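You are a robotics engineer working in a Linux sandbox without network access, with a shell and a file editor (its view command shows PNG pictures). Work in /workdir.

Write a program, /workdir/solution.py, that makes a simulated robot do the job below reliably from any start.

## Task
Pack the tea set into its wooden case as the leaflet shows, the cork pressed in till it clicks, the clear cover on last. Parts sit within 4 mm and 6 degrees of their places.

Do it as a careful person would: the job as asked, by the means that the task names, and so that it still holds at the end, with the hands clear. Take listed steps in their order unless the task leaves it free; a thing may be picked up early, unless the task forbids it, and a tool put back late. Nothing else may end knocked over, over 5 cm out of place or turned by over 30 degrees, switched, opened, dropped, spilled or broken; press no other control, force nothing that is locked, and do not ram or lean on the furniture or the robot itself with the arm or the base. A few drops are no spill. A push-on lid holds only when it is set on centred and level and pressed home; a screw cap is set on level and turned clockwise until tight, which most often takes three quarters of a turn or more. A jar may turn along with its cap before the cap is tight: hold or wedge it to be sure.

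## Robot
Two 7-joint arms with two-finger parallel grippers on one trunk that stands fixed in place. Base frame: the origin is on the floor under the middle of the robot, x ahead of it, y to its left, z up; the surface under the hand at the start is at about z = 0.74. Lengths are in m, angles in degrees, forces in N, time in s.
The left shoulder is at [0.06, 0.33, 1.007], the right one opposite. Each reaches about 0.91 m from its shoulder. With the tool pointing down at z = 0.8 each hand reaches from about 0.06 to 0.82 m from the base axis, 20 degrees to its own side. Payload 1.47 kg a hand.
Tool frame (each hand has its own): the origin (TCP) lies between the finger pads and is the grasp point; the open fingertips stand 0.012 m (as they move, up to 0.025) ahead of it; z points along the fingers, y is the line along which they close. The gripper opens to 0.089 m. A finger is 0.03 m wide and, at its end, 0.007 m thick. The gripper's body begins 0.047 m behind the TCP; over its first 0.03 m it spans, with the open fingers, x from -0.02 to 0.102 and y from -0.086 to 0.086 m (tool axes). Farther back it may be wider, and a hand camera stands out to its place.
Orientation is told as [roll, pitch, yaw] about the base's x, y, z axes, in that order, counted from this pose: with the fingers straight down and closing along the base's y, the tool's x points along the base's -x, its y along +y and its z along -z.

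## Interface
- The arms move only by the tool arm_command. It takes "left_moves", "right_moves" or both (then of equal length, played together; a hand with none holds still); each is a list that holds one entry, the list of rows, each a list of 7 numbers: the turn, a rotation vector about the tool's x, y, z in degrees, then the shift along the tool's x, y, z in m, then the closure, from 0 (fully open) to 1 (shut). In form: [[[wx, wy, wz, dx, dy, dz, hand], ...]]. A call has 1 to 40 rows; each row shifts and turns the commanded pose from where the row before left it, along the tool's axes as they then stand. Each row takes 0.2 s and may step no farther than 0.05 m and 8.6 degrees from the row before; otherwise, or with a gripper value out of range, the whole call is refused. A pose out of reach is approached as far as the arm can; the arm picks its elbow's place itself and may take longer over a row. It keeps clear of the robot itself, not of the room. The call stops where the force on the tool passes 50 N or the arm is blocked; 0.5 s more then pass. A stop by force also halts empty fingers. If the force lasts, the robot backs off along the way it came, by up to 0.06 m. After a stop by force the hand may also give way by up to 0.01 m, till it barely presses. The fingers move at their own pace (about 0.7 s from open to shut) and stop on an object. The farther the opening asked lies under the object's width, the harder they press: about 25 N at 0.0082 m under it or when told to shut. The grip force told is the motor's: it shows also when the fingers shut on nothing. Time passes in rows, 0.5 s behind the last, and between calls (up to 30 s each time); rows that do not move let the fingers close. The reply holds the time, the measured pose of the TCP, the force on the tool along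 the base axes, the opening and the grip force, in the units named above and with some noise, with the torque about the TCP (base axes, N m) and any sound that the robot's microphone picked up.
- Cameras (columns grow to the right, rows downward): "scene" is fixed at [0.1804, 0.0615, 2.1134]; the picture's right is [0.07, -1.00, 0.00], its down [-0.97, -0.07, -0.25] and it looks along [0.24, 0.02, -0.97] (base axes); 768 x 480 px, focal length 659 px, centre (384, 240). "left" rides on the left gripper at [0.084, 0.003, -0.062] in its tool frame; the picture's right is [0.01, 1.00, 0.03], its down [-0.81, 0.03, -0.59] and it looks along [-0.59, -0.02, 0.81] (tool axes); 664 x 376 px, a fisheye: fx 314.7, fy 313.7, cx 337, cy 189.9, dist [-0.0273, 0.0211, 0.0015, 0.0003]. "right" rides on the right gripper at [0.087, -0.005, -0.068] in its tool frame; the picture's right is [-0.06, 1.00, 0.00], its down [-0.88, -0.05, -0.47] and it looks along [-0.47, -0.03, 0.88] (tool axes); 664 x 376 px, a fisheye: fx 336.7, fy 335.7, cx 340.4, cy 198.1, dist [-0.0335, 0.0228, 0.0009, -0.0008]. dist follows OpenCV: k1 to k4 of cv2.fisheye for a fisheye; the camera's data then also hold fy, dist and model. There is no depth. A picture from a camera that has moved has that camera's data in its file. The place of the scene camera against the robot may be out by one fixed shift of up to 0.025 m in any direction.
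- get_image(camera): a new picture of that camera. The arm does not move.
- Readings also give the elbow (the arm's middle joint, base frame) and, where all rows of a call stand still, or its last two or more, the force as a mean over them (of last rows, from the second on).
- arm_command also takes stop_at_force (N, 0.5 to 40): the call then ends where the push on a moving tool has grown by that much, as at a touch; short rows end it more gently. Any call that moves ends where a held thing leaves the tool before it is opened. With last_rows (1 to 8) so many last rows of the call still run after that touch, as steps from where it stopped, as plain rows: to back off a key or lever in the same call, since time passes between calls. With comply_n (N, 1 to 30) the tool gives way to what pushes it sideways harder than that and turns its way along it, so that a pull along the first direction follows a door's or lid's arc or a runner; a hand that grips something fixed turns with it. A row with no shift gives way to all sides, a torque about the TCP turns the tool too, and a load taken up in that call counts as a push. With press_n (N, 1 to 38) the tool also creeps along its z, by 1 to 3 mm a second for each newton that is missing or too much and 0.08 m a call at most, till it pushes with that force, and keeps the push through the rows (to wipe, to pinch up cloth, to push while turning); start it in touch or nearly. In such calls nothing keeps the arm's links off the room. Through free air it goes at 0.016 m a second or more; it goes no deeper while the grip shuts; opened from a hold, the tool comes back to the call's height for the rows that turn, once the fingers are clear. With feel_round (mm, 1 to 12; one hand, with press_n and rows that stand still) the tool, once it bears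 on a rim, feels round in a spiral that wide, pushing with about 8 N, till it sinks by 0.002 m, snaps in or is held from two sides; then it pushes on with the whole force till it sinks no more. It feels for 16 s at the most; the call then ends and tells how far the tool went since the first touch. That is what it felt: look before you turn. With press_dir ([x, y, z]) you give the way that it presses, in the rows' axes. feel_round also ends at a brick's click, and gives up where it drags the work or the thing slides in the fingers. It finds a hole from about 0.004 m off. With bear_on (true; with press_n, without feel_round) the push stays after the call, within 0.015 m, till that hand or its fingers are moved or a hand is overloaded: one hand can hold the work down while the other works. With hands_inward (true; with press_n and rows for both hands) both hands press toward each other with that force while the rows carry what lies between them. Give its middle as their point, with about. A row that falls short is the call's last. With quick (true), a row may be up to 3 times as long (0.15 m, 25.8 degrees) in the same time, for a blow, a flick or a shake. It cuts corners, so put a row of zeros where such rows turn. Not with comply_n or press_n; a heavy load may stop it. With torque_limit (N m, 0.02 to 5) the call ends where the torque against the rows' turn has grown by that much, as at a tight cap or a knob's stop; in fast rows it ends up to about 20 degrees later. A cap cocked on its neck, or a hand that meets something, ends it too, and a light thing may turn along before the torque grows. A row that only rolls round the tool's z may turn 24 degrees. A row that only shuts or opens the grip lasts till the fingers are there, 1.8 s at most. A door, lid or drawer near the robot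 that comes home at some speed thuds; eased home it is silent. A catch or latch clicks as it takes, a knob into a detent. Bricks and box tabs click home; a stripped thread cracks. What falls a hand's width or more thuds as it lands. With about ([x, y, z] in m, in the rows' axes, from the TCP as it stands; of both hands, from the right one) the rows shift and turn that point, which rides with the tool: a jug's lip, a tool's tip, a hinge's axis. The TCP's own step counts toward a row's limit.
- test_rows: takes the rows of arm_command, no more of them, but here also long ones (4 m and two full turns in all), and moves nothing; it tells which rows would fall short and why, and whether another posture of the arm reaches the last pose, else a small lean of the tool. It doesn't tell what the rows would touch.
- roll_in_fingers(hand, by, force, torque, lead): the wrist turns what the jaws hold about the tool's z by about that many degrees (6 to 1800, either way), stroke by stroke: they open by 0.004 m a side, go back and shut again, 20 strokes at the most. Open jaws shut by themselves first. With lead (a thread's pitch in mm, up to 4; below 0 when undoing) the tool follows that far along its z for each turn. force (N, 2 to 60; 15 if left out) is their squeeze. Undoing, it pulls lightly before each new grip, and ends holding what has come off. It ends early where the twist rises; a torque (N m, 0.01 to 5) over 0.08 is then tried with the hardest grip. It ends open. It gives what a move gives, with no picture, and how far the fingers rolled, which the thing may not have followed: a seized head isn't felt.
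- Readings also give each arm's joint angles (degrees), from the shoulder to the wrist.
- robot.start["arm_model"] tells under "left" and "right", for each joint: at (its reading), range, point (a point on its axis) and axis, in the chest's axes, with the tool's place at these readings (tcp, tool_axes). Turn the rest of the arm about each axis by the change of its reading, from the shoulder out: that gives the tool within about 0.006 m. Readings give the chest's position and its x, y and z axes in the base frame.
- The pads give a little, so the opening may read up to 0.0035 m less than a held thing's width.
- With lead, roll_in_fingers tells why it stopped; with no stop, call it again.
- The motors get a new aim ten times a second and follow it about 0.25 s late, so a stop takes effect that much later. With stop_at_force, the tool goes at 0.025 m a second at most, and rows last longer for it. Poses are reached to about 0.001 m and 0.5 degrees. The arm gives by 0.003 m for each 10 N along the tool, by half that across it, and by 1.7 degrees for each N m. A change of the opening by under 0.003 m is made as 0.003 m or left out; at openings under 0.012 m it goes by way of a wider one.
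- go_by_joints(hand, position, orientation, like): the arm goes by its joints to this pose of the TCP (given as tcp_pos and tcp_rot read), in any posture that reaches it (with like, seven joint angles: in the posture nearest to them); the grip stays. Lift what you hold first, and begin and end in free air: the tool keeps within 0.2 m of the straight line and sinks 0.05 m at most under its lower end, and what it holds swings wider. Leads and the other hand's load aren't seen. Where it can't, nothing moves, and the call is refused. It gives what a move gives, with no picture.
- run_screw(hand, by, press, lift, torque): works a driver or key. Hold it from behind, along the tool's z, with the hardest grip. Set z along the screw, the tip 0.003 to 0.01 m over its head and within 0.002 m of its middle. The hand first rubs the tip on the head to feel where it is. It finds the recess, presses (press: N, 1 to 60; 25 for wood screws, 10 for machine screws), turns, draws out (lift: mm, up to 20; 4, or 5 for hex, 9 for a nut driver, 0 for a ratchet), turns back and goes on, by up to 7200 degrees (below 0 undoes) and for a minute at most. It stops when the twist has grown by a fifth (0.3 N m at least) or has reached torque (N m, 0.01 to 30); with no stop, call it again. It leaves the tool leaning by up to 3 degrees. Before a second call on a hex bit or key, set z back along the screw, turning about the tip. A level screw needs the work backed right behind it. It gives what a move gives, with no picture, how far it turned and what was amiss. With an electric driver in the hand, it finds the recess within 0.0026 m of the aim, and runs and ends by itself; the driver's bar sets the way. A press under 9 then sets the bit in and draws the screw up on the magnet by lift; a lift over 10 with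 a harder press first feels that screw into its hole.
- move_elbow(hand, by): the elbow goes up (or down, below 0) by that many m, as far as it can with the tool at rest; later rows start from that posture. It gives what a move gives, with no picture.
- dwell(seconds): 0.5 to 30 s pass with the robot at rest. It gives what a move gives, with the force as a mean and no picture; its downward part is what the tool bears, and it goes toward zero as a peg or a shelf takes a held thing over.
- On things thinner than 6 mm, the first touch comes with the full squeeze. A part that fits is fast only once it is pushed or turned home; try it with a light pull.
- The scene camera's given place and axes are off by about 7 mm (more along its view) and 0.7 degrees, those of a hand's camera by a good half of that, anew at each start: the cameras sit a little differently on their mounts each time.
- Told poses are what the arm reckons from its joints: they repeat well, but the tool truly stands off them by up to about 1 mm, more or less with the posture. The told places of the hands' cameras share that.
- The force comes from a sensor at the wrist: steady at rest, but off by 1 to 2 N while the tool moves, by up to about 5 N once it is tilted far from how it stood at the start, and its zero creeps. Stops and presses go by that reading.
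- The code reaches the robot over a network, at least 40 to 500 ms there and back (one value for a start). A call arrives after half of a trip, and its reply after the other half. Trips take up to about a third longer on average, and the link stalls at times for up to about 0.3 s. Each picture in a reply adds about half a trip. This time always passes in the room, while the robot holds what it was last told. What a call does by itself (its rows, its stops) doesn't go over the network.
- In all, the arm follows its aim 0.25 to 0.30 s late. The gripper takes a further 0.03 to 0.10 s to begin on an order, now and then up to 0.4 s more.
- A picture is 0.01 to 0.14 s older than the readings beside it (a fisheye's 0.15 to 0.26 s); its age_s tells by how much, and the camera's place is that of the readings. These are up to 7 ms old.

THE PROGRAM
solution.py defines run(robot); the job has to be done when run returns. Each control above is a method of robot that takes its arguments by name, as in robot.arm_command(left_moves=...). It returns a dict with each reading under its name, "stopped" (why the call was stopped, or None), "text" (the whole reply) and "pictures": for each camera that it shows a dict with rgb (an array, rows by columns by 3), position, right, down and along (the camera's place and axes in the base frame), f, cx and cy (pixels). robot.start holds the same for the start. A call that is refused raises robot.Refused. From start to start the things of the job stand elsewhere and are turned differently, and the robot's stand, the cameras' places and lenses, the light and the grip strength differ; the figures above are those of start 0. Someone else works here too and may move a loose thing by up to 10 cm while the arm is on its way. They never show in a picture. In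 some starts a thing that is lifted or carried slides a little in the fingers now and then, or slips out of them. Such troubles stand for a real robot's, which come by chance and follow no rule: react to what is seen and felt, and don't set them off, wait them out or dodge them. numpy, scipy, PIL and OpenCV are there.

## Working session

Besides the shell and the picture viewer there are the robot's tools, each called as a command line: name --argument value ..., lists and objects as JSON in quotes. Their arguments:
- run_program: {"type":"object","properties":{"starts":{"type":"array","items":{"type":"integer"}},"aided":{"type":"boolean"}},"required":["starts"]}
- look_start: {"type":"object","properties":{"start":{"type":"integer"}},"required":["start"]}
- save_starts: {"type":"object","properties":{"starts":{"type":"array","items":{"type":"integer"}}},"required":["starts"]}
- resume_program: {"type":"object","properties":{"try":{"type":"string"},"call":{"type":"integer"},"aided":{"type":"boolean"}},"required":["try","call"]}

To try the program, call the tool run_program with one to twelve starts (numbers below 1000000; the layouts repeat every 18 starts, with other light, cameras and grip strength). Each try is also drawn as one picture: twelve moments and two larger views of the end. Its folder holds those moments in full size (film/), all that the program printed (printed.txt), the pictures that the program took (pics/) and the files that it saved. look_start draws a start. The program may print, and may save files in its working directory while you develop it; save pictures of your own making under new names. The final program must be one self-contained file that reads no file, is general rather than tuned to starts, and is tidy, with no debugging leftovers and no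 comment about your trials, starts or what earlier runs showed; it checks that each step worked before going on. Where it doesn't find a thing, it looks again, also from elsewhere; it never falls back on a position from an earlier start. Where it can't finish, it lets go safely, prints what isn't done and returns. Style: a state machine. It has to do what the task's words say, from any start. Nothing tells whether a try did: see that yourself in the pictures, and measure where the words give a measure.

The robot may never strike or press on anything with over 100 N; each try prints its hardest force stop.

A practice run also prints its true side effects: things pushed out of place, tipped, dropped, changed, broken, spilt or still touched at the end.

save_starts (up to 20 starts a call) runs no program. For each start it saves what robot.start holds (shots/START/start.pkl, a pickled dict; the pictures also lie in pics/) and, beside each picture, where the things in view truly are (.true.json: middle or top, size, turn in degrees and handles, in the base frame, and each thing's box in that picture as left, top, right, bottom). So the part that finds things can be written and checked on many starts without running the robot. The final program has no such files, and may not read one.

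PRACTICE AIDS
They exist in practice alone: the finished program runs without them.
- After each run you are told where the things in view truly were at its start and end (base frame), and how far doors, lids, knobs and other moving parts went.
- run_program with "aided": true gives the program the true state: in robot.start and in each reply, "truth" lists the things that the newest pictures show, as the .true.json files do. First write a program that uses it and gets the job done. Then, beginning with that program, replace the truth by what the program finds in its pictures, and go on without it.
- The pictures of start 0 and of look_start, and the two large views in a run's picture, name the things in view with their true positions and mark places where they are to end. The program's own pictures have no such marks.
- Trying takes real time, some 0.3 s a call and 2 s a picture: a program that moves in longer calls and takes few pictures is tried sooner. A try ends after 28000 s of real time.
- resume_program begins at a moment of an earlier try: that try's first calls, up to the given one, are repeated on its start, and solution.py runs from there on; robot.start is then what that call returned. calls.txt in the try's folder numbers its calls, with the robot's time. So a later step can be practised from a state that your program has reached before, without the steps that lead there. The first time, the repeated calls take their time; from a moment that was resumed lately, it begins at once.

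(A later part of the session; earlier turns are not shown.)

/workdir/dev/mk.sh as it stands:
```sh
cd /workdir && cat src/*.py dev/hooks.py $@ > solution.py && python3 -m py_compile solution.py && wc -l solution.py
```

run_program --starts '[58,59,60,69,70,71,72,73,74,75]'

```text
start 58: the program ran to its end; ended at 619 s after 328 calls; force stops 0; side effects: none; picture: runs/026_start58/film.png
truly, at the start (base frame, m): long divider middle [0.408, 0.534, 0.766], turned -62.0 degrees; short divider middle [0.344, 0.496, 0.766], turned 119.0 degrees; short divider middle [0.385, 0.519, 0.766], turned 119.0 degrees; small blue cup middle [0.573, 0.091, 0.767], turned 82.0 degrees; small blue cup middle [0.408, 0.086, 0.767], turned 124.0 degrees; small blue cup middle [0.266, 0.64, 0.767], turned 55.0 degrees; white brewing mug middle [0.495, 0.041, 0.77], turned -60.0 degrees; steel infuser middle [0.263, 0.459, 0.766], turned 142.0 degrees; white mug lid middle [0.321, 0.012, 0.762], turned -35.0 degrees; small red caddy middle [0.346, 0.179, 0.772], turned 27.0 degrees; tea frog middle [0.313, 0.347, 0.774], turned -109.0 degrees; clear cover middle [0.634, -0.128, 0.804], turned 11.0 degrees; cork stopper middle [0.611, 0.334, 0.757], turned 60.0 degrees; tea set case middle [0.473, 0.282, 0.762], turned -74.0 degrees; divider rest middle [0.385, 0.519, 0.753], turned -61.0 degrees; leaflet middle [0.799, 0.258, 0.878], turned -81.0 degrees
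truly, at the end (base frame, m): long divider middle [0.477, 0.283, 0.77], turned -74.0 degrees; short divider middle [0.486, 0.25, 0.77], turned 16.0 degrees; short divider middle [0.467, 0.316, 0.77], turned 16.0 degrees; small blue cup middle [0.423, 0.34, 0.777], turned 113.0 degrees; small blue cup middle [0.462, 0.206, 0.777], turned 141.0 degrees; small blue cup middle [0.442, 0.273, 0.777], turned -4.0 degrees; white brewing mug middle [0.491, 0.359, 0.779], turned -30.0 degrees; steel infuser middle [0.491, 0.359, 0.792], turned 113.0 degrees; white mug lid middle [0.49, 0.36, 0.822], turned 26.0 degrees; small red caddy middle [0.53, 0.226, 0.781], turned 43.0 degrees; tea frog middle [0.51, 0.292, 0.783], turned -75.0 degrees; clear cover middle [0.477, 0.283, 0.814], turned 106.0 degrees; cork stopper middle [0.53, 0.226, 0.81], turned 47.0 degrees; divider rest middle [0.385, 0.519, 0.753], turned -61.0 degrees; green mailer left front ear middle [0.435, -0.483, 0.747], turned to -0.0 degrees (shut 90.0, open 0.0); green mailer front wall middle [0.453, -0.589, 0.747], turned to 0.0 degrees (shut 90.0, open 0.0)
truly, parts that move: green mailer left front ear turns from 90 (shut) to 0 (open) degrees: -0 at the start, -0 to -0 on the way, -0 at the end; green mailer front wall turns from 90 (shut) to 0 (open) degrees: 0 at the start, 0 to 0 on the way, 0 at the end; green mailer left inner wall turns from 90 (shut) to 0 (open) degrees: -0 at the start, -0 to -0 on the way, -0 at the end; green mailer left outer wall turns from 90 (shut) to 0 (open) degrees: -0 at the start, -0 to -0 on the way, -0 at the end; green mailer left back ear turns from 90 (shut) to 0 (open) degrees: 0 at the start, 0 to 0 on the way, 0 at the end
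The tea set is packed.

start 59: the program ran to its end; ended at 560 s after 306 calls; force stops 0; side effects: none; picture: runs/026_start59/film.png
truly, at the start (base frame, m): long divider middle [0.663, 0.336, 0.761], turned -113.0 degrees; short divider middle [0.586, 0.353, 0.761], turned 62.0 degrees; short divider middle [0.617, 0.353, 0.761], turned 68.0 degrees; small blue cup middle [0.774, 0.302, 0.762], turned 46.0 degrees; small blue cup middle [0.37, -0.031, 0.762], turned -17.0 degrees; small blue cup middle [0.447, 0.482, 0.762], turned 154.0 degrees; white brewing mug middle [0.47, -0.12, 0.764], turned -4.0 degrees; steel infuser middle [0.477, 0.368, 0.761], turned 88.0 degrees; white mug lid middle [0.322, -0.175, 0.756], turned -155.0 degrees; small red caddy middle [0.709, 0.098, 0.766], turned -169.0 degrees; tea frog middle [0.353, 0.095, 0.769], turned 173.0 degrees; clear cover middle [0.584, -0.327, 0.8], turned -60.0 degrees; cork stopper middle [0.433, 0.228, 0.751], turned -32.0 degrees; divider rest middle [0.617, 0.353, 0.747], turned -112.0 degrees; tea set case middle [0.563, 0.075, 0.756], turned -72.0 degrees
truly, at the end (base frame, m): long divider middle [0.562, 0.073, 0.764], turned -72.0 degrees; short divider middle [0.573, 0.039, 0.764], turned 18.0 degrees; short divider middle [0.551, 0.107, 0.764], turned 19.0 degrees; small blue cup middle [0.774, 0.302, 0.762], turned 46.0 degrees; small blue cup middle [0.37, -0.031, 0.762], turned -17.0 degrees; small blue cup middle [0.447, 0.482, 0.762], turned 154.0 degrees; white brewing mug middle [0.459, -0.02, 0.769], turned -72.0 degrees; steel infuser middle [0.477, 0.368, 0.761], turned 88.0 degrees; white mug lid middle [0.322, -0.175, 0.756], turned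 -155.0 degrees; small red caddy middle [0.619, 0.016, 0.776], turned 179.0 degrees; tea frog middle [0.596, 0.084, 0.778], turned -71.0 degrees; clear cover middle [0.584, -0.327, 0.8], turned -60.0 degrees; cork stopper middle [0.433, 0.228, 0.751], turned -32.0 degrees; green mailer left inner wall middle [0.374, -0.544, 0.741], turned to -0.0 degrees (shut 90.0, open 0.0); green mailer left wall top middle [0.369, -0.58, 0.741], turned to -0.0 degrees (shut 90.0, open 0.0); green mailer left front ear middle [0.28, -0.619, 0.741], turned to -0.0 degrees (shut 90.0, open 0.0)
truly, parts that move: green mailer left inner wall turns from 90 (shut) to 0 (open) degrees: -0 at the start, -0 to -0 on the way, -0 at the end; green mailer left wall top turns from 90 (shut) to 0 (open) degrees: -0 at the start, -0 to -0 on the way, -0 at the end; green mailer left front ear turns from 90 (shut) to 0 (open) degrees: -0 at the start, -0 to -0 on the way, -0 at the end; green mailer left back ear turns from 90 (shut) to 0 (open) degrees: 0 at the start, 0 to 0 on the way, 0 at the end; green mailer left outer wall turns from 90 (shut) to 0 (open) degrees: -0 at the start, -0 to -0 on the way, -0 at the end
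Setback in locate: the long divider is not where it was.
Setback in locate: the mug is not where it was.
Setback in carry: the part slipped out of the fingers.
Setback in choose_handover: no hand can bring the mug to its place.
Setback in choose_handover: no hand can bring the mug to its place.
Setback in choose_handover: no hand can bring the mug to its place.
Setback in choose_handover: no hand can bring the mug to its place.
Not done: mug, cork, infuser, lid, cup, cup, cup, cover.

start 60: the program ran to its end; ended at 617 s after 332 calls; force stops 0; side effects: none; picture: runs/026_start60/film.png
truly, at the start (base frame, m): long divider middle [0.746, 0.252, 0.758], turned -86.0 degrees; short divider middle [0.677, 0.273, 0.758], turned 92.0 degrees; short divider middle [0.724, 0.274, 0.758], turned 93.0 degrees; small blue cup middle [0.409, -0.243, 0.758], turned 113.0 degrees; small blue cup middle [0.394, 0.17, 0.758], turned 17.0 degrees; small blue cup middle [0.56, 0.269, 0.758], turned 21.0 degrees; white brewing mug middle [0.703, 0.112, 0.761], turned -95.0 degrees; steel infuser middle [0.453, 0.289, 0.758], turned -36.0 degrees; white mug lid middle [0.358, -0.038, 0.753], turned 95.0 degrees; small red caddy middle [0.494, 0.399, 0.763], turned -30.0 degrees; tea frog middle [0.371, 0.089, 0.765], turned -166.0 degrees; clear cover middle [0.566, -0.225, 0.795], turned 75.0 degrees; cork stopper middle [0.462, -0.156, 0.748], turned 87.0 degrees; tea set case middle [0.557, 0.035, 0.753], turned -102.0 degrees
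truly, at the end (base frame, m): long divider middle [0.56, 0.035, 0.761], turned 78.0 degrees; short divider middle [0.554, 0.002, 0.761], turned -12.0 degrees; short divider middle [0.567, 0.07, 0.761], turned -11.0 degrees; small blue cup middle [0.513, -0.026, 0.768], turned 117.0 degrees; small blue cup middle [0.526, 0.043, 0.768], turned 6.0 degrees; small blue cup middle [0.54, 0.11, 0.768], turned 9.0 degrees; white brewing mug middle [0.609, 0.097, 0.77], turned -106.0 degrees; steel infuser middle [0.609, 0.097, 0.783], turned -48.0 degrees; white mug lid middle [0.608, 0.097, 0.813], turned 128.0 degrees; small red caddy middle [0.58, -0.04, 0.772], turned -72.0 degrees; tea frog middle [0.595, 0.027, 0.774], turned -101.0 degrees; clear cover middle [0.561, 0.035, 0.805], turned 78.0 degrees; cork stopper middle [0.58, -0.04, 0.801], turned 75.0 degrees; green mailer left inner wall middle [0.339, -0.579, 0.738], turned to -0.0 degrees (shut 90.0, open 0.0); green mailer left wall top middle [0.332, -0.614, 0.738], turned to -0.0 degrees (shut 90.0, open 0.0); green mailer left outer wall middle [0.324, -0.65, 0.738], turned to -0.0 degrees (shut 90.0, open 0.0)
truly, parts that move: green mailer left inner wall turns from 90 (shut) to 0 (open) degrees: -0 at the start, -0 to -0 on the way, -0 at the end; green mailer left wall top turns from 90 (shut) to 0 (open) degrees: -0 at the start, -0 to -0 on the way, -0 at the end; green mailer left outer wall turns from 90 (shut) to 0 (open) degrees: -0 at the start, -0 to -0 on the way, -0 at the end
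The tea set is packed.

start 69: the program ran to its end; ended at 603 s after 335 calls; force stops 0; side effects: none; picture: runs/026_start69/film.png
truly, at the start (base frame, m): long divider middle [0.645, 0.354, 0.762], turned -65.0 degrees; short divider middle [0.573, 0.327, 0.762], turned -62.0 degrees; short divider middle [0.613, 0.348, 0.762], turned 118.0 degrees; small blue cup middle [0.606, 0.514, 0.763], turned 46.0 degrees; small blue cup middle [0.504, 0.421, 0.763], turned 70.0 degrees; small blue cup middle [0.521, -0.042, 0.763], turned -61.0 degrees; white brewing mug middle [0.347, 0.476, 0.765], turned -10.0 degrees; steel infuser middle [0.287, -0.221, 0.762], turned 75.0 degrees; white mug lid middle [0.646, 0.078, 0.758], turned 90.0 degrees; small red caddy middle [0.382, 0.351, 0.767], turned 61.0 degrees; tea frog middle [0.324, -0.067, 0.77], turned 39.0 degrees; clear cover middle [0.484, -0.272, 0.799], turned -34.0 degrees; cork stopper middle [0.433, -0.067, 0.753], turned -130.0 degrees; tea set case middle [0.504, 0.142, 0.758], turned -93.0 degrees; divider rest middle [0.613, 0.348, 0.749], turned -62.0 degrees
truly, at the end (base frame, m): long divider middle [0.505, 0.143, 0.765], turned -93.0 degrees; short divider middle [0.503, 0.11, 0.765], turned -3.0 degrees; short divider middle [0.507, 0.177, 0.765], turned 177.0 degrees; small blue cup middle [0.467, 0.078, 0.772], turned -2.0 degrees; small blue cup middle [0.471, 0.147, 0.772], turned 37.0 degrees; small blue cup middle [0.474, 0.213, 0.772], turned -34.0 degrees; white brewing mug middle [0.543, 0.21, 0.774], turned -58.0 degrees; steel infuser middle [0.542, 0.21, 0.788], turned 132.0 degrees; white mug lid middle [0.541, 0.21, 0.817], turned 102.0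 degrees; small red caddy middle [0.535, 0.075, 0.776], turned 28.0 degrees; tea frog middle [0.539, 0.143, 0.779], turned -92.0 degrees; clear cover middle [0.505, 0.144, 0.808], turned 87.0 degrees; cork stopper middle [0.535, 0.075, 0.805], turned -118.0 degrees; green mailer left inner wall middle [0.382, -0.498, 0.744], turned to -0.0 degrees (shut 90.0, open 0.0); green mailer left wall top middle [0.38, -0.534, 0.744], turned to -0.0 degrees (shut 90.0, open 0.0); green mailer left front ear middle [0.295, -0.581, 0.744], turned to -0.0 degrees (shut 90.0, open 0.0)
truly, parts that move: green mailer left inner wall turns from 90 (shut) to 0 (open) degrees: -0 at the start, -0 to -0 on the way, -0 at the end; green mailer left wall top turns from 90 (shut) to 0 (open) degrees: -0 at the start, -0 to -0 on the way, -0 at the end; green mailer left front ear turns from 90 (shut) to 0 (open) degrees: -0 at the start, -0 to -0 on the way, -0 at the end; green mailer left outer wall turns from 90 (shut) to 0 (open) degrees: -0 at the start, -0 to -0 on the way, -0 at the end
The tea set is packed.

start 70: the program ran to its end; ended at 916 s after 526 calls; force stops 0; side effects: none; picture: runs/026_start70/film.png
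truly, at the start (base frame, m): long divider middle [0.461, 0.53, 0.764], turned -41.0 degrees; short divider middle [0.414, 0.489, 0.764], turned 129.0 degrees; short divider middle [0.447, 0.516, 0.764], turned 129.0 degrees; small blue cup middle [0.408, 0.655, 0.765], turned 165.0 degrees; small blue cup middle [0.29, 0.285, 0.765], turned -97.0 degrees; small blue cup middle [0.317, 0.565, 0.765], turned -93.0 degrees; white brewing mug middle [0.332, 0.154, 0.767], turned -67.0 degrees; steel infuser middle [0.439, -0.121, 0.764], turned -120.0 degrees; white mug lid middle [0.372, 0.074, 0.759], turned 110.0 degrees; small red caddy middle [0.602, 0.056, 0.768], turned -110.0 degrees; tea frog middle [0.278, 0.451, 0.77], turned -74.0 degrees; clear cover middle [0.613, -0.126, 0.798], turned 167.0 degrees; cork stopper middle [0.419, -0.05, 0.755], turned -73.0 degrees; divider rest middle [0.447, 0.516, 0.751], turned -51.0 degrees; tea set case middle [0.49, 0.247, 0.759], turned -136.0 degrees; leaflet middle [0.744, 0.306, 0.877], turned -78.0 degrees
truly, at the end (base frame, m): long divider middle [0.488, 0.247, 0.767], turned -136.0 degrees; short divider middle [0.465, 0.225, 0.767], turned 134.0 degrees; short divider middle [0.511, 0.27, 0.767], turned 134.0 degrees; small blue cup middle [0.512, 0.314, 0.773], turned 119.0 degrees; small blue cup middle [0.467, 0.271, 0.773], turned -97.0 degrees; small blue cup middle [0.42, 0.226, 0.773], turned -154.0 degrees; white brewing mug middle [0.555, 0.268, 0.775], turned -38.0 degrees; steel infuser middle [0.553, 0.267, 0.787], turned -61.0 degrees; white mug lid middle [0.552, 0.267, 0.815], turned 138.0 degrees; small red caddy middle [0.465, 0.18, 0.777], turned -96.0 degrees; tea frog middle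 [0.51, 0.225, 0.779], turned -136.0 degrees; clear cover middle [0.613, -0.126, 0.798], turned 167.0 degrees; cork stopper middle [0.465, 0.18, 0.804], turned -44.0 degrees; divider rest middle [0.447, 0.516, 0.751], turned -51.0 degrees; green mailer left front ear middle [0.466, -0.497, 0.746], turned to -0.0 degrees (shut 90.0, open 0.0); green mailer front wall middle [0.487, -0.602, 0.746], turned to 0.0 degrees (shut 90.0, open 0.0)
truly, parts that move: green mailer left front ear turns from 90 (shut) to 0 (open) degrees: -0 at the start, -0 to -0 on the way, -0 at the end; green mailer front wall turns from 90 (shut) to 0 (open) degrees: 0 at the start, 0 to 0 on the way, 0 at the end; green mailer left inner wall turns from 90 (shut) to 0 (open) degrees: -0 at the start, -0 to -0 on the way, -0 at the end; green mailer left wall top turns from 90 (shut) to 0 (open) degrees: -0 at the start, -0 to -0 on the way, -0 at the end; green mailer left lid wing turns from 90 (shut) to 0 (open) degrees: 0 at the start, 0 to 0 on the way, 0 at the end; green mailer left back ear turns from 90 (shut) to 0 (open) degrees: 0 at the start, 0 to 0 on the way, 0 at the end
Setback in carry: the part slipped out of the fingers.
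Setback in back_off: the infuser does not go in.
Setback in locate: the infuser is not where it was.
Setback in locate: the infuser is not where it was.
Setback in locate: the infuser is not where it was.
Setback in choose_handover: no hand can bring the infuser to its place.
Not done: infuser, cover.

start 71: the program ran to its end; ended at 776 s after 392 calls; force stops 0; side effects: none; picture: runs/026_start71/film.png
truly, at the start (base frame, m): long divider middle [0.487, 0.163, 0.767], turned -104.0 degrees; short divider middle [0.423, 0.175, 0.767], turned 71.0 degrees; short divider middle [0.478, 0.163, 0.767], turned 71.0 degrees; small blue cup middle [0.416, 0.275, 0.768], turned -80.0 degrees; small blue cup middle [0.298, -0.174, 0.768], turned 81.0 degrees; small blue cup middle [0.362, 0.072, 0.768], turned -81.0 degrees; white brewing mug middle [0.591, -0.073, 0.77], turned -33.0 degrees; steel infuser middle [0.596, 0.093, 0.767], turned -148.0 degrees; white mug lid middle [0.603, -0.216, 0.763], turned 120.0 degrees; small red caddy middle [0.347, -0.292, 0.772], turned -17.0 degrees; tea frog middle [0.296, 0.178, 0.774], turned -3.0 degrees; clear cover middle [0.607, -0.423, 0.801], turned 76.0 degrees; cork stopper middle [0.51, -0.23, 0.759], turned -163.0 degrees; divider rest middle [0.462, 0.162, 0.755], turned -109.0 degrees; tea set case middle [0.468, -0.073, 0.763], turned -91.0 degrees; leaflet middle [0.786, -0.109, 0.881], turned -92.0 degrees
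truly, at the end (base frame, m): long divider middle [0.47, -0.07, 0.77], turned -91.0 degrees; short divider middle [0.469, -0.101, 0.77], turned -1.0 degrees; short divider middle [0.47, -0.039, 0.77], turned -1.0 degrees; small blue cup middle [0.44, -0.007, 0.776], turned -126.0 degrees; small blue cup middle [0.439, -0.07, 0.776], turned 99.0 degrees; small blue cup middle [0.438, -0.131, 0.776], turned -110.0 degrees; white brewing mug middle [0.501, -0.009, 0.778], turned -33.0 degrees; steel infuser middle [0.5, -0.01, 0.79], turned -163.0 degrees; white mug lid middle [0.499, -0.011, 0.817], turned 150.0 degrees; small red caddy middle [0.499, -0.134, 0.78], turned -2.0 degrees; tea frog middle [0.501, -0.07, 0.782], turned -90.0 degrees; clear cover middle [0.47, -0.069, 0.809], turned 89.0 degrees; cork stopper middle [0.499, -0.134, 0.806], turned -148.0 degrees; green mailer left inner wall middle [0.371, -0.716, 0.75], turned to -0.0 degrees (shut 90.0, open 0.0); tea brick middle [0.505, -0.681, 0.757], turned -28.0 degrees; green mailer left wall top middle [0.37, -0.752, 0.75], turned to -0.0 degrees (shut 90.0, open 0.0)
truly, parts that move: green mailer left inner wall turns from 90 (shut) to 0 (open) degrees: -0 at the start, -0 to -0 on the way, -0 at the end; green mailer left wall top turns from 90 (shut) to 0 (open) degrees: -0 at the start, -0 to -0 on the way, -0 at the end
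Setback in locate: the cup is not where it was.
The tea set is packed.

start 72: the program ran to its end; ended at 614 s after 340 calls; force stops 0; side effects: none; picture: runs/026_start72/film.png
truly, at the start (base frame, m): long divider middle [0.718, 0.432, 0.759], turned -82.0 degrees; short divider middle [0.622, 0.404, 0.759], turned 97.0 degrees; short divider middle [0.645, 0.423, 0.759], turned 99.0 degrees; small blue cup middle [0.642, 0.305, 0.76], turned 48.0 degrees; small blue cup middle [0.4, -0.094, 0.76], turned -153.0 degrees; small blue cup middle [0.475, -0.173, 0.76], turned 92.0 degrees; white brewing mug middle [0.425, -0.216, 0.762], turned 172.0 degrees; steel infuser middle [0.526, 0.401, 0.759], turned -149.0 degrees; white mug lid middle [0.549, 0.307, 0.755], turned 66.0 degrees; small red caddy middle [0.436, 0.13, 0.764], turned -102.0 degrees; tea frog middle [0.431, 0.023, 0.766], turned -156.0 degrees; clear cover middle [0.63, -0.137, 0.794], turned -81.0 degrees; cork stopper middle [0.478, 0.288, 0.751], turned 72.0 degrees; tea set case middle [0.607, 0.131, 0.755], turned -97.0 degrees; divider rest middle [0.664, 0.41, 0.747], turned -83.0 degrees; leaflet middle [0.913, 0.076, 0.873], turned -98.0 degrees
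truly, at the end (base frame, m): long divider middle [0.61, 0.133, 0.762], turned -96.0 degrees; short divider middle [0.606, 0.101, 0.762], turned 173.0 degrees; short divider middle [0.613, 0.164, 0.762], turned -7.0 degrees; small blue cup middle [0.57, 0.074, 0.769], turned 27.0 degrees; small blue cup middle [0.578, 0.136, 0.769], turned -129.0 degrees; small blue cup middle [0.586, 0.201, 0.769], turned 116.0 degrees; white brewing mug middle [0.648, 0.193, 0.771], turned -149.0 degrees; steel infuser middle [0.647, 0.193, 0.783], turned -171.0 degrees; white mug lid middle [0.648, 0.194, 0.81], turned 60.0 degrees; small red caddy middle [0.632, 0.067, 0.773], turned -93.0 degrees; tea frog middle [0.642, 0.129, 0.775], turned -97.0 degrees; clear cover middle [0.611, 0.133, 0.802], turned -96.0 degrees; cork stopper middle [0.632, 0.067, 0.799], turned 51.0 degrees; green mailer left front ear middle [0.357, -0.582, 0.742], turned to -0.0 degrees (shut 90.0, open 0.0); green mailer left inner wall middle [0.448, -0.503, 0.742], turned to -0.0 degrees (shut 90.0, open 0.0); green mailer left wall top middle [0.445, -0.539, 0.742], turned to -0.0 degrees (shut 90.0, open 0.0)
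truly, parts that move: green mailer left front ear turns from 90 (shut) to 0 (open) degrees: -0 at the start, -0 to -0 on the way, -0 at the end; green mailer left inner wall turns from 90 (shut) to 0 (open) degrees: -0 at the start, -0 to -0 on the way, -0 at the end; green mailer left wall top turns from 90 (shut) to 0 (open) degrees: -0 at the start, -0 to -0 on the way, -0 at the end
The tea set is packed.

start 73: the program ran to its end; ended at 662 s after 345 calls; force stops 0; side effects: none; picture: runs/026_start73/film.png
truly, at the start (base frame, m): long divider middle [0.519, 0.602, 0.757], turned -77.0 degrees; short divider middle [0.444, 0.584, 0.757], turned 99.0 degrees; short divider middle [0.492, 0.591, 0.757], turned 99.0 degrees; small blue cup middle [0.62, 0.458, 0.758], turned 176.0 degrees; small blue cup middle [0.368, 0.178, 0.758], turned -116.0 degrees; small blue cup middle [0.503, 0.036, 0.758], turned 71.0 degrees; white brewing mug middle [0.344, 0.259, 0.76], turned -86.0 degrees; steel infuser middle [0.336, 0.675, 0.757], turned -154.0 degrees; white mug lid middle [0.375, 0.55, 0.752], turned -44.0 degrees; small red caddy middle [0.306, 0.456, 0.762], turned 18.0 degrees; tea frog middle [0.414, -0.054, 0.764], turned -57.0 degrees; clear cover middle [0.65, 0.081, 0.796], turned -76.0 degrees; cork stopper middle [0.597, 0.632, 0.747], turned 103.0 degrees; divider rest middle [0.492, 0.591, 0.743], turned -81.0 degrees; tea set case middle [0.515, 0.319, 0.752], turned -77.0 degrees
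truly, at the end (base frame, m): long divider middle [0.521, 0.318, 0.76], turned -77.0 degrees; short divider middle [0.529, 0.283, 0.76], turned 13.0 degrees; short divider middle [0.512, 0.354, 0.76], turned 13.0 degrees; small blue cup middle [0.469, 0.381, 0.767], turned 175.0 degrees; small blue cup middle [0.485, 0.31, 0.767], turned -87.0 degrees; small blue cup middle [0.501, 0.241, 0.767], turned 99.0 degrees; white brewing mug middle [0.538, 0.397, 0.77], turned -58.0 degrees; steel infuser middle [0.538, 0.396, 0.784], turned 159.0 degrees; white mug lid middle [0.537, 0.396, 0.815], turned -76.0 degrees; small red caddy middle [0.572, 0.256, 0.772], turned -13.0 degrees; tea frog middle [0.555, 0.328, 0.774], turned -75.0 degrees; clear cover middle [0.521, 0.318, 0.806], turned -77.0 degrees; cork stopper middle [0.572, 0.256, 0.802], turned 71.0 degrees; divider rest middle [0.492, 0.591, 0.743], turned -81.0 degrees; green mailer left front ear middle [0.52, -0.433, 0.737], turned to -0.0 degrees (shut 90.0, open 0.0); green mailer front wall middle [0.544, -0.538, 0.737], turned to 0.0 degrees (shut 90.0, open 0.0)
truly, parts that move: green mailer left front ear turns from 90 (shut) to 0 (open) degrees: -0 at the start, -0 to -0 on the way, -0 at the end; green mailer front wall turns from 90 (shut) to 0 (open) degrees: 0 at the start, 0 to 0 on the way, 0 at the end; green mailer left inner wall turns from 90 (shut) to 0 (open) degrees: -0 at the start, -0 to -0 on the way, -0 at the end; green mailer left wall top turns from 90 (shut) to 0 (open) degrees: -0 at the start, -0 to -0 on the way, -0 at the end; green mailer left outer wall turns from 90 (shut) to 0 (open) degrees: -0 at the start, -0 to -0 on the way, -0 at the end
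Setback in locate: the cover is not where it was.
The tea set is packed.

start 74: the program ran to its end; ended at 755 s after 404 calls; force stops 0; side effects: none; picture: runs/026_start74/film.png
truly, at the start (base frame, m): long divider middle [0.49, 0.572, 0.754], turned -60.0 degrees; short divider middle [0.436, 0.538, 0.754], turned -61.0 degrees; short divider middle [0.473, 0.558, 0.754], turned 119.0 degrees; small blue cup middle [0.452, 0.412, 0.754], turned -131.0 degrees; small blue cup middle [0.297, 0.283, 0.754], turned 105.0 degrees; small blue cup middle [0.365, 0.027, 0.754], turned -161.0 degrees; white brewing mug middle [0.306, 0.423, 0.756], turned 23.0 degrees; steel infuser middle [0.387, -0.148, 0.754], turned -170.0 degrees; white mug lid middle [0.411, -0.059, 0.749], turned -41.0 degrees; small red caddy middle [0.343, 0.59, 0.758], turned -49.0 degrees; tea frog middle [0.33, 0.156, 0.76], turned -20.0 degrees; clear cover middle [0.582, -0.132, 0.787], turned 89.0 degrees; cork stopper middle [0.659, 0.2, 0.745], turned 120.0 degrees; divider rest middle [0.473, 0.558, 0.742], turned -61.0 degrees; tea set case middle [0.483, 0.238, 0.749], turned -52.0 degrees; leaflet middle [0.79, 0.315, 0.868], turned -83.0 degrees
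truly, at the end (base frame, m): long divider middle [0.486, 0.239, 0.756], turned -51.0 degrees; short divider middle [0.505, 0.214, 0.756], turned 39.0 degrees; short divider middle [0.466, 0.263, 0.756], turned 39.0 degrees; small blue cup middle [0.423, 0.268, 0.763], turned -152.0 degrees; small blue cup middle [0.461, 0.219, 0.763], turned 99.0 degrees; small blue cup middle [0.5, 0.171, 0.763], turned -137.0 degrees; white brewing mug middle [0.472, 0.307, 0.765], turned 3.0 degrees; steel infuser middle [0.471, 0.308, 0.777], turned -116.0 degrees; white mug lid middle [0.47, 0.308, 0.804], turned -3.0 degrees; small red caddy middle [0.55, 0.21, 0.767], turned -100.0 degrees; tea frog middle [0.511, 0.258, 0.769], turned -52.0 degrees; clear cover middle [0.487, 0.238, 0.796], turned 129.0 degrees; cork stopper middle [0.55, 0.21, 0.793], turned 129.0 degrees; green mailer left front ear middle [0.398, -0.512, 0.737], turned to -0.0 degrees (shut 90.0, open 0.0); green mailer left wall top middle [0.475, -0.452, 0.737], turned to -0.0 degrees (shut 90.0, open 0.0); green mailer left inner wall middle [0.471, -0.416, 0.737], turned to -0.0 degrees (shut 90.0, open 0.0)
truly, parts that move: green mailer left front ear turns from 90 (shut) to 0 (open) degrees: -0 at the start, -0 to -0 on the way, -0 at the end; green mailer left wall top turns from 90 (shut) to 0 (open) degrees: -0 at the start, -0 to -0 on the way, -0 at the end; green mailer left inner wall turns from 90 (shut) to 0 (open) degrees: -0 at the start, -0 to -0 on the way, -0 at the end; green mailer left outer wall turns from 90 (shut) to 0 (open) degrees: -0 at the start, -0 to -0 on the way, -0 at the end
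Setback in carry: the part slipped out of the fingers.
Setback in pick: the fingers missed the short divider.
Setback in pick: the fingers missed the short divider.
The tea set is packed.

start 75: the program ran to its end; ended at 695 s after 351 calls; force stops 0; side effects: none; picture: runs/026_start75/film.png
truly, at the start (base frame, m): long divider middle [0.62, 0.364, 0.762], turned -76.0 degrees; short divider middle [0.553, 0.357, 0.762], turned 96.0 degrees; short divider middle [0.582, 0.356, 0.762], turned 98.0 degrees; small blue cup middle [0.627, 0.157, 0.763], turned -97.0 degrees; small blue cup middle [0.433, 0.332, 0.763], turned 150.0 degrees; small blue cup middle [0.284, -0.053, 0.763], turned 43.0 degrees; white brewing mug middle [0.312, -0.15, 0.765], turned -109.0 degrees; steel infuser middle [0.26, -0.207, 0.762], turned 38.0 degrees; white mug lid middle [0.371, -0.066, 0.757], turned -21.0 degrees; small red caddy middle [0.439, 0.473, 0.767], turned -116.0 degrees; tea frog middle [0.335, 0.197, 0.769], turned 3.0 degrees; clear cover middle [0.528, -0.192, 0.799], turned -115.0 degrees; cork stopper middle [0.324, 0.033, 0.752], turned -164.0 degrees; divider rest middle [0.599, 0.361, 0.748], turned -84.0 degrees; tea set case middle [0.474, 0.1, 0.757], turned -95.0 degrees
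truly, at the end (base frame, m): long divider middle [0.479, 0.099, 0.765], turned -95.0 degrees; short divider middle [0.476, 0.065, 0.765], turned -5.0 degrees; short divider middle [0.481, 0.134, 0.765], turned -5.0 degrees; small blue cup middle [0.45, 0.171, 0.772], turned -101.0 degrees; small blue cup middle [0.443, 0.101, 0.772], turned 115.0 degrees; small blue cup middle [0.438, 0.033, 0.772], turned 68.0 degrees; white brewing mug middle [0.519, 0.166, 0.774], turned -69.0 degrees; steel infuser middle [0.519, 0.165, 0.787], turned 93.0 degrees; white mug lid middle [0.518, 0.166, 0.817], turned 4.0 degrees; small red caddy middle [0.507, 0.027, 0.776], turned -166.0 degrees; tea frog middle [0.513, 0.097, 0.778], turned -95.0 degrees; clear cover middle [0.48, 0.1, 0.809], turned -95.0 degrees; cork stopper middle [0.507, 0.027, 0.805], turned -153.0 degrees; green mailer left inner wall middle [0.334, -0.536, 0.743], turned to -0.0 degrees (shut 90.0, open 0.0); green mailer left wall top middle [0.332, -0.571, 0.743], turned to -0.0 degrees (shut 90.0, open 0.0); green mailer left outer wall middle [0.329, -0.608, 0.743], turned to -0.0 degrees (shut 90.0, open 0.0)
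truly, parts that move: green mailer left inner wall turns from 90 (shut) to 0 (open) degrees: -0 at the start, -0 to -0 on the way, -0 at the end; green mailer left wall top turns from 90 (shut) to 0 (open) degrees: -0 at the start, -0 to -0 on the way, -0 at the end; green mailer left outer wall turns from 90 (shut) to 0 (open) degrees: -0 at the start, -0 to -0 on the way, -0 at the end; green mailer left front ear turns from 90 (shut) to 0 (open) degrees: -0 at the start, -0 to -0 on the way, -0 at the end; green mailer front wall turns from 90 (shut) to 0 (open) degrees: 0 at the start, 0 to 0 on the way, 0 at the end
The tea set is packed.
```

View /workdir/runs/026_start59/film.png

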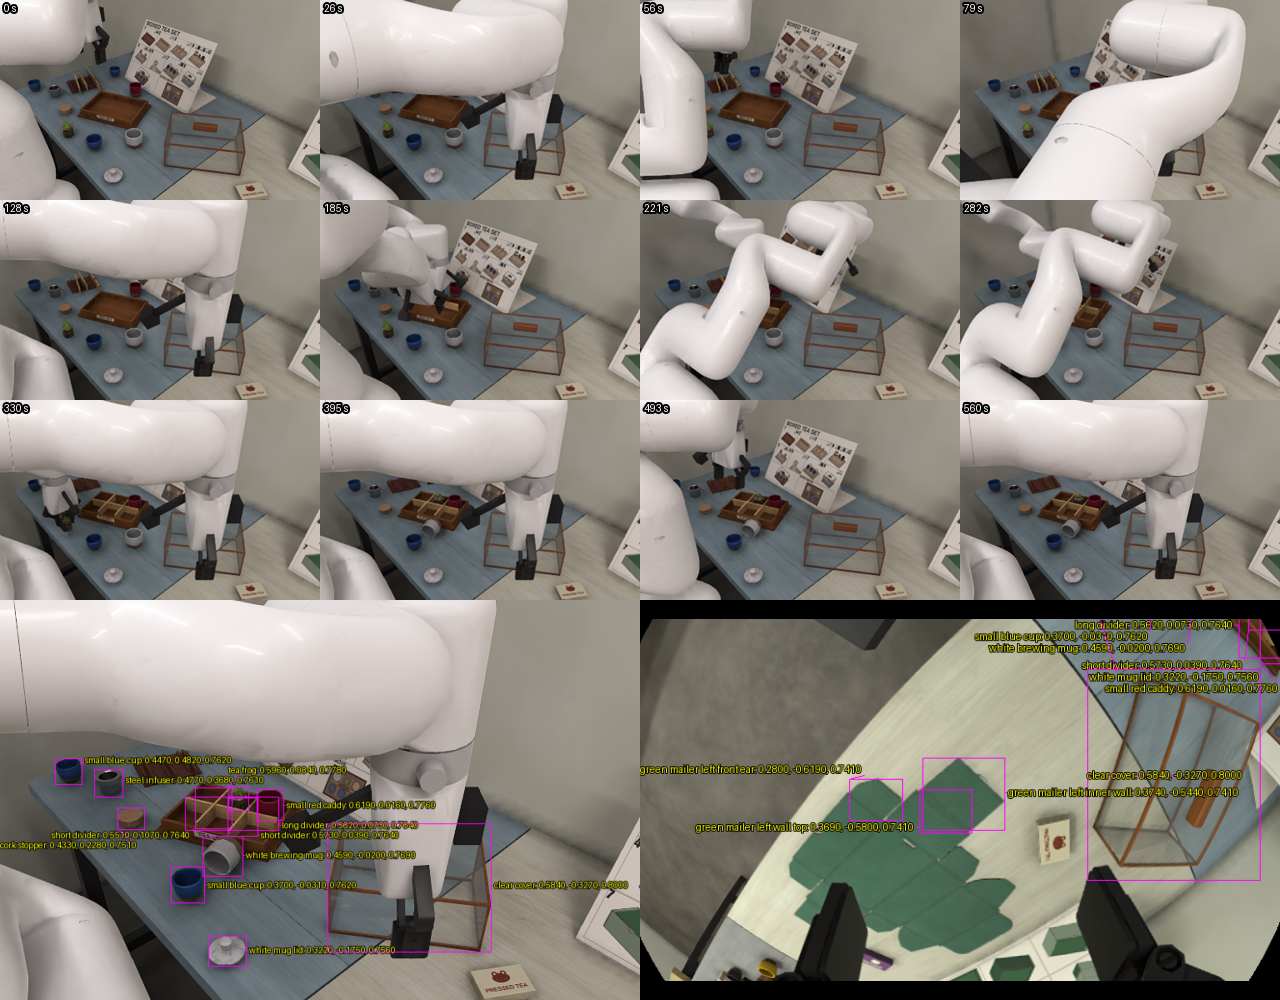

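```bash
cd /workdir/dev; grep -n -i "left the" ../runs/026_start{59,70,74}/calls.txt | cut -c1-200; sed -n 200,203p ../runs/026_start70/calls.txt | cut -c1-200; ls ../runs/026_start70/pics/*.png | wc -l; ls ../runs/026_start70/pics/ | grep png | sed 's/.png//;s/_left/l/;s/_right/r/' | tr '\n' ' '
```

```text
200 391.9 s get_image
201 393.1 s arm_command
202 393.2 s get_image
203 394.4 s arm_command
151
000l 000r 000_scene 005l 009l 012l 016l 019l 024r 028r 031r 035r 038r 041r 043r 046r 052l 054l 057l 060l 062l 072l 073r 075l 076r 087l 088r 092l 094l 105l 107l 109l 112l 114l 134r 135l 137r 138l 148r 149l 155l 157l 165l 166r 168l 169r 179l 180r 184l 186l 192l 194l 201l 203l 205l 212l 214l 220l 222l 224l 231l 233l 239l 241l 243l 250l 252l 259l 272l 274l 281l 283l 291l 293l 295l 302l 304l 311l 313l 315l 322l 324l 330l 332l 334l 341l 343l 350l 352l 354l 361l 363l 369l 371l 373l 376l 378l 384l 386l 391l 393l 399l 401l 408l 410l 415l 417l 423l 425l 432l 434l 440l 442l 449l 454l 456l 459l 463l 465l 467l 471l 475l 478l 481l 484l 488r 491r 494r 497r 500r 503r 508r 511r 513r 515r 517r 523l 526l 529l 532l 535l 540r 543r 546r 549r 553r 555r 560r 563r 568r 571r 
```

```bash
cd /workdir/dev; cp ../solution.py sol_026.py; sh mk.sh
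```

```text
1935 solution.py
```

run_program --starts '[59,70,74,71]' --aided true

```text
start 59: the program ran to its end; ended at 624 s after 346 calls; force stops 0; side effects: none; picture: runs/027_start59/film.png
truly, at the start (base frame, m): long divider middle [0.663, 0.336, 0.761], turned -113.0 degrees; short divider middle [0.586, 0.353, 0.761], turned 62.0 degrees; short divider middle [0.617, 0.353, 0.761], turned 68.0 degrees; small blue cup middle [0.774, 0.302, 0.762], turned 46.0 degrees; small blue cup middle [0.37, -0.031, 0.762], turned -17.0 degrees; small blue cup middle [0.447, 0.482, 0.762], turned 154.0 degrees; white brewing mug middle [0.47, -0.12, 0.764], turned -4.0 degrees; steel infuser middle [0.477, 0.368, 0.761], turned 88.0 degrees; white mug lid middle [0.322, -0.175, 0.756], turned -155.0 degrees; small red caddy middle [0.709, 0.098, 0.766], turned -169.0 degrees; tea frog middle [0.353, 0.095, 0.769], turned 173.0 degrees; clear cover middle [0.584, -0.327, 0.8], turned -60.0 degrees; cork stopper middle [0.433, 0.228, 0.751], turned -32.0 degrees; divider rest middle [0.617, 0.353, 0.747], turned -112.0 degrees; tea set case middle [0.563, 0.075, 0.756], turned -72.0 degrees
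truly, at the end (base frame, m): long divider middle [0.563, 0.072, 0.764], turned -72.0 degrees; short divider middle [0.574, 0.038, 0.764], turned 18.0 degrees; short divider middle [0.551, 0.106, 0.764], turned 18.0 degrees; small blue cup middle [0.506, 0.13, 0.772], turned 5.0 degrees; small blue cup middle [0.551, -0.007, 0.772], turned -25.0 degrees; small blue cup middle [0.528, 0.061, 0.772], turned 98.0 degrees; white brewing mug middle [0.575, 0.151, 0.774], turned 29.0 degrees; steel infuser middle [0.574, 0.152, 0.788], turned 61.0 degrees; white mug lid middle [0.574, 0.153, 0.819], turned -106.0 degrees; small red caddy middle [0.62, 0.016, 0.776], turned -173.0 degrees; tea frog middle [0.596, 0.083, 0.778], turned -71.0 degrees; clear cover middle [0.564, 0.071, 0.81], turned -72.0 degrees; cork stopper middle [0.62, 0.016, 0.806], turned -44.0 degrees; green mailer left inner wall middle [0.374, -0.544, 0.741], turned to -0.0 degrees (shut 90.0, open 0.0); green mailer left wall top middle [0.369, -0.58, 0.741], turned to -0.0 degrees (shut 90.0, open 0.0); green mailer left front ear middle [0.28, -0.619, 0.741], turned to -0.0 degrees (shut 90.0, open 0.0)
truly, parts that move: green mailer left inner wall turns from 90 (shut) to 0 (open) degrees: -0 at the start, -0 to -0 on the way, -0 at the end; green mailer left wall top turns from 90 (shut) to 0 (open) degrees: -0 at the start, -0 to -0 on the way, -0 at the end; green mailer left front ear turns from 90 (shut) to 0 (open) degrees: -0 at the start, -0 to -0 on the way, -0 at the end; green mailer left back ear turns from 90 (shut) to 0 (open) degrees: 0 at the start, 0 to 0 on the way, 0 at the end; green mailer left lid wing turns from 90 (shut) to 0 (open) degrees: 0 at the start, 0 to 0 on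 the way, 0 at the end
Setback in carry: the part slipped out of the fingers.
The tea set is packed.

start 70: the program ran to its end; ended at 1032 s after 611 calls; force stops 3, the hardest at 50 N; side effects: none; picture: runs/027_start70/film.png
truly, at the start (base frame, m): long divider middle [0.461, 0.53, 0.764], turned -41.0 degrees; short divider middle [0.414, 0.489, 0.764], turned 129.0 degrees; short divider middle [0.447, 0.516, 0.764], turned 129.0 degrees; small blue cup middle [0.408, 0.655, 0.765], turned 165.0 degrees; small blue cup middle [0.29, 0.285, 0.765], turned -97.0 degrees; small blue cup middle [0.317, 0.565, 0.765], turned -93.0 degrees; white brewing mug middle [0.332, 0.154, 0.767], turned -67.0 degrees; steel infuser middle [0.439, -0.121, 0.764], turned -120.0 degrees; white mug lid middle [0.372, 0.074, 0.759], turned 110.0 degrees; small red caddy middle [0.602, 0.056, 0.768], turned -110.0 degrees; tea frog middle [0.278, 0.451, 0.77], turned -74.0 degrees; clear cover middle [0.613, -0.126, 0.798], turned 167.0 degrees; cork stopper middle [0.419, -0.05, 0.755], turned -73.0 degrees; divider rest middle [0.447, 0.516, 0.751], turned -51.0 degrees; tea set case middle [0.49, 0.247, 0.759], turned -136.0 degrees; leaflet middle [0.744, 0.306, 0.877], turned -78.0 degrees
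truly, at the end (base frame, m): long divider middle [0.491, 0.241, 0.767], turned -136.0 degrees; short divider middle [0.468, 0.219, 0.767], turned 134.0 degrees; short divider middle [0.514, 0.263, 0.767], turned 134.0 degrees; small blue cup middle [0.513, 0.307, 0.773], turned 117.0 degrees; small blue cup middle [0.469, 0.264, 0.773], turned -83.0 degrees; small blue cup middle [0.424, 0.219, 0.773], turned -154.0 degrees; white brewing mug middle [0.559, 0.262, 0.775], turned -37.0 degrees; steel infuser middle [0.557, 0.262, 0.787], turned -75.0 degrees; white mug lid middle [0.556, 0.263, 0.815], turned 140.0 degrees; small red caddy middle [0.466, 0.174, 0.777], turned -111.0 degrees; tea frog middle [0.514, 0.218, 0.779], turned -138.0 degrees; clear cover middle [0.492, 0.241, 0.807], turned -136.0 degrees; cork stopper middle [0.466, 0.174, 0.804], turned -49.0 degrees; divider rest middle [0.447, 0.516, 0.751], turned -51.0 degrees; green mailer left front ear middle [0.466, -0.497, 0.746], turned to -0.0 degrees (shut 90.0, open 0.0); green mailer front wall middle [0.487, -0.602, 0.746], turned to 0.0 degrees (shut 90.0, open 0.0)
truly, parts that move: green mailer left front ear turns from 90 (shut) to 0 (open) degrees: -0 at the start, -0 to -0 on the way, -0 at the end; green mailer front wall turns from 90 (shut) to 0 (open) degrees: 0 at the start, 0 to 0 on the way, 0 at the end; green mailer left inner wall turns from 90 (shut) to 0 (open) degrees: -0 at the start, -0 to -0 on the way, -0 at the end; green mailer left wall top turns from 90 (shut) to 0 (open) degrees: -0 at the start, -0 to -0 on the way, -0 at the end
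Setback in back_off: the frog does not go in.
Setback in back_off: the frog does not go in.
Setback in back_off: the frog does not go in.
Setback in back_off: the frog does not go in.
Setback in back_off: the frog does not go in.
Setback in back_off: the frog does not go in.
Setback in back_off: the part slipped out of the fingers.
Setback in locate: the cup is not where it was.
The tea set is packed.

start 74: the program ran to its end; ended at 646 s after 358 calls; force stops 0; side effects: none; picture: runs/027_start74/film.png
truly, at the start (base frame, m): long divider middle [0.49, 0.572, 0.754], turned -60.0 degrees; short divider middle [0.436, 0.538, 0.754], turned -61.0 degrees; short divider middle [0.473, 0.558, 0.754], turned 119.0 degrees; small blue cup middle [0.452, 0.412, 0.754], turned -131.0 degrees; small blue cup middle [0.297, 0.283, 0.754], turned 105.0 degrees; small blue cup middle [0.365, 0.027, 0.754], turned -161.0 degrees; white brewing mug middle [0.306, 0.423, 0.756], turned 23.0 degrees; steel infuser middle [0.387, -0.148, 0.754], turned -170.0 degrees; white mug lid middle [0.411, -0.059, 0.749], turned -41.0 degrees; small red caddy middle [0.343, 0.59, 0.758], turned -49.0 degrees; tea frog middle [0.33, 0.156, 0.76], turned -20.0 degrees; clear cover middle [0.582, -0.132, 0.787], turned 89.0 degrees; cork stopper middle [0.659, 0.2, 0.745], turned 120.0 degrees; divider rest middle [0.473, 0.558, 0.742], turned -61.0 degrees; tea set case middle [0.483, 0.238, 0.749], turned -52.0 degrees; leaflet middle [0.79, 0.315, 0.868], turned -83.0 degrees
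truly, at the end (base frame, m): long divider middle [0.487, 0.24, 0.756], turned -51.0 degrees; short divider middle [0.505, 0.215, 0.756], turned -141.0 degrees; short divider middle [0.467, 0.264, 0.756], turned 39.0 degrees; small blue cup middle [0.424, 0.268, 0.763], turned -152.0 degrees; small blue cup middle [0.462, 0.22, 0.763], turned 98.0 degrees; small blue cup middle [0.502, 0.171, 0.763], turned -137.0 degrees; white brewing mug middle [0.472, 0.308, 0.765], turned 17.0 degrees; steel infuser middle [0.472, 0.307, 0.777], turned -116.0 degrees; white mug lid middle [0.472, 0.308, 0.804], turned -3.0 degrees; small red caddy middle [0.551, 0.211, 0.767], turned -100.0 degrees; tea frog middle [0.512, 0.258, 0.769], turned -53.0 degrees; clear cover middle [0.487, 0.239, 0.796], turned 129.0 degrees; cork stopper middle [0.551, 0.211, 0.793], turned 129.0 degrees; green mailer left front ear middle [0.398, -0.512, 0.737], turned to -0.0 degrees (shut 90.0, open 0.0); green mailer left wall top middle [0.475, -0.452, 0.737], turned to -0.0 degrees (shut 90.0, open 0.0); green mailer left inner wall middle [0.471, -0.416, 0.737], turned to -0.0 degrees (shut 90.0, open 0.0)
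truly, parts that move: green mailer left front ear turns from 90 (shut) to 0 (open) degrees: -0 at the start, -0 to -0 on the way, -0 at the end; green mailer left wall top turns from 90 (shut) to 0 (open) degrees: -0 at the start, -0 to -0 on the way, -0 at the end; green mailer left inner wall turns from 90 (shut) to 0 (open) degrees: -0 at the start, -0 to -0 on the way, -0 at the end; green mailer left outer wall turns from 90 (shut) to 0 (open) degrees: -0 at the start, -0 to -0 on the way, -0 at the end
Setback in pick: the part slipped out of the fingers.
The tea set is packed.

start 71: the program ran to its end; ended at 748 s after 381 calls; force stops 0; side effects: none; picture: runs/027_start71/film.png
truly, at the start (base frame, m): long divider middle [0.487, 0.163, 0.767], turned -104.0 degrees; short divider middle [0.423, 0.175, 0.767], turned 71.0 degrees; short divider middle [0.478, 0.163, 0.767], turned 71.0 degrees; small blue cup middle [0.416, 0.275, 0.768], turned -80.0 degrees; small blue cup middle [0.298, -0.174, 0.768], turned 81.0 degrees; small blue cup middle [0.362, 0.072, 0.768], turned -81.0 degrees; white brewing mug middle [0.591, -0.073, 0.77], turned -33.0 degrees; steel infuser middle [0.596, 0.093, 0.767], turned -148.0 degrees; white mug lid middle [0.603, -0.216, 0.763], turned 120.0 degrees; small red caddy middle [0.347, -0.292, 0.772], turned -17.0 degrees; tea frog middle [0.296, 0.178, 0.774], turned -3.0 degrees; clear cover middle [0.607, -0.423, 0.801], turned 76.0 degrees; cork stopper middle [0.51, -0.23, 0.759], turned -163.0 degrees; divider rest middle [0.462, 0.162, 0.755], turned -109.0 degrees; tea set case middle [0.468, -0.073, 0.763], turned -91.0 degrees; leaflet middle [0.786, -0.109, 0.881],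 turned -92.0 degrees
truly, at the end (base frame, m): long divider middle [0.47, -0.071, 0.77], turned -91.0 degrees; short divider middle [0.469, -0.102, 0.77], turned -1.0 degrees; short divider middle [0.47, -0.04, 0.77], turned -1.0 degrees; small blue cup middle [0.439, -0.008, 0.776], turned -126.0 degrees; small blue cup middle [0.439, -0.071, 0.776], turned 80.0 degrees; small blue cup middle [0.437, -0.132, 0.776], turned -111.0 degrees; white brewing mug middle [0.5, -0.009, 0.778], turned -34.0 degrees; steel infuser middle [0.501, -0.011, 0.79], turned -164.0 degrees; white mug lid middle [0.501, -0.012, 0.817], turned 149.0 degrees; small red caddy middle [0.497, -0.136, 0.78], turned -5.0 degrees; tea frog middle [0.501, -0.071, 0.782], turned -91.0 degrees; clear cover middle [0.47, -0.07, 0.809], turned 89.0 degrees; cork stopper middle [0.497, -0.136, 0.806], turned -148.0 degrees; green mailer left inner wall middle [0.371, -0.716, 0.75], turned to -0.0 degrees (shut 90.0, open 0.0); tea brick middle [0.505, -0.681, 0.757], turned -28.0 degrees; green mailer left wall top middle [0.37, -0.752, 0.75], turned to -0.0 degrees (shut 90.0, open 0.0)
truly, parts that move: green mailer left inner wall turns from 90 (shut) to 0 (open) degrees: -0 at the start, -0 to -0 on the way, -0 at the end; green mailer left wall top turns from 90 (shut) to 0 (open) degrees: -0 at the start, -0 to -0 on the way, -0 at the end
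The tea set is packed.
```

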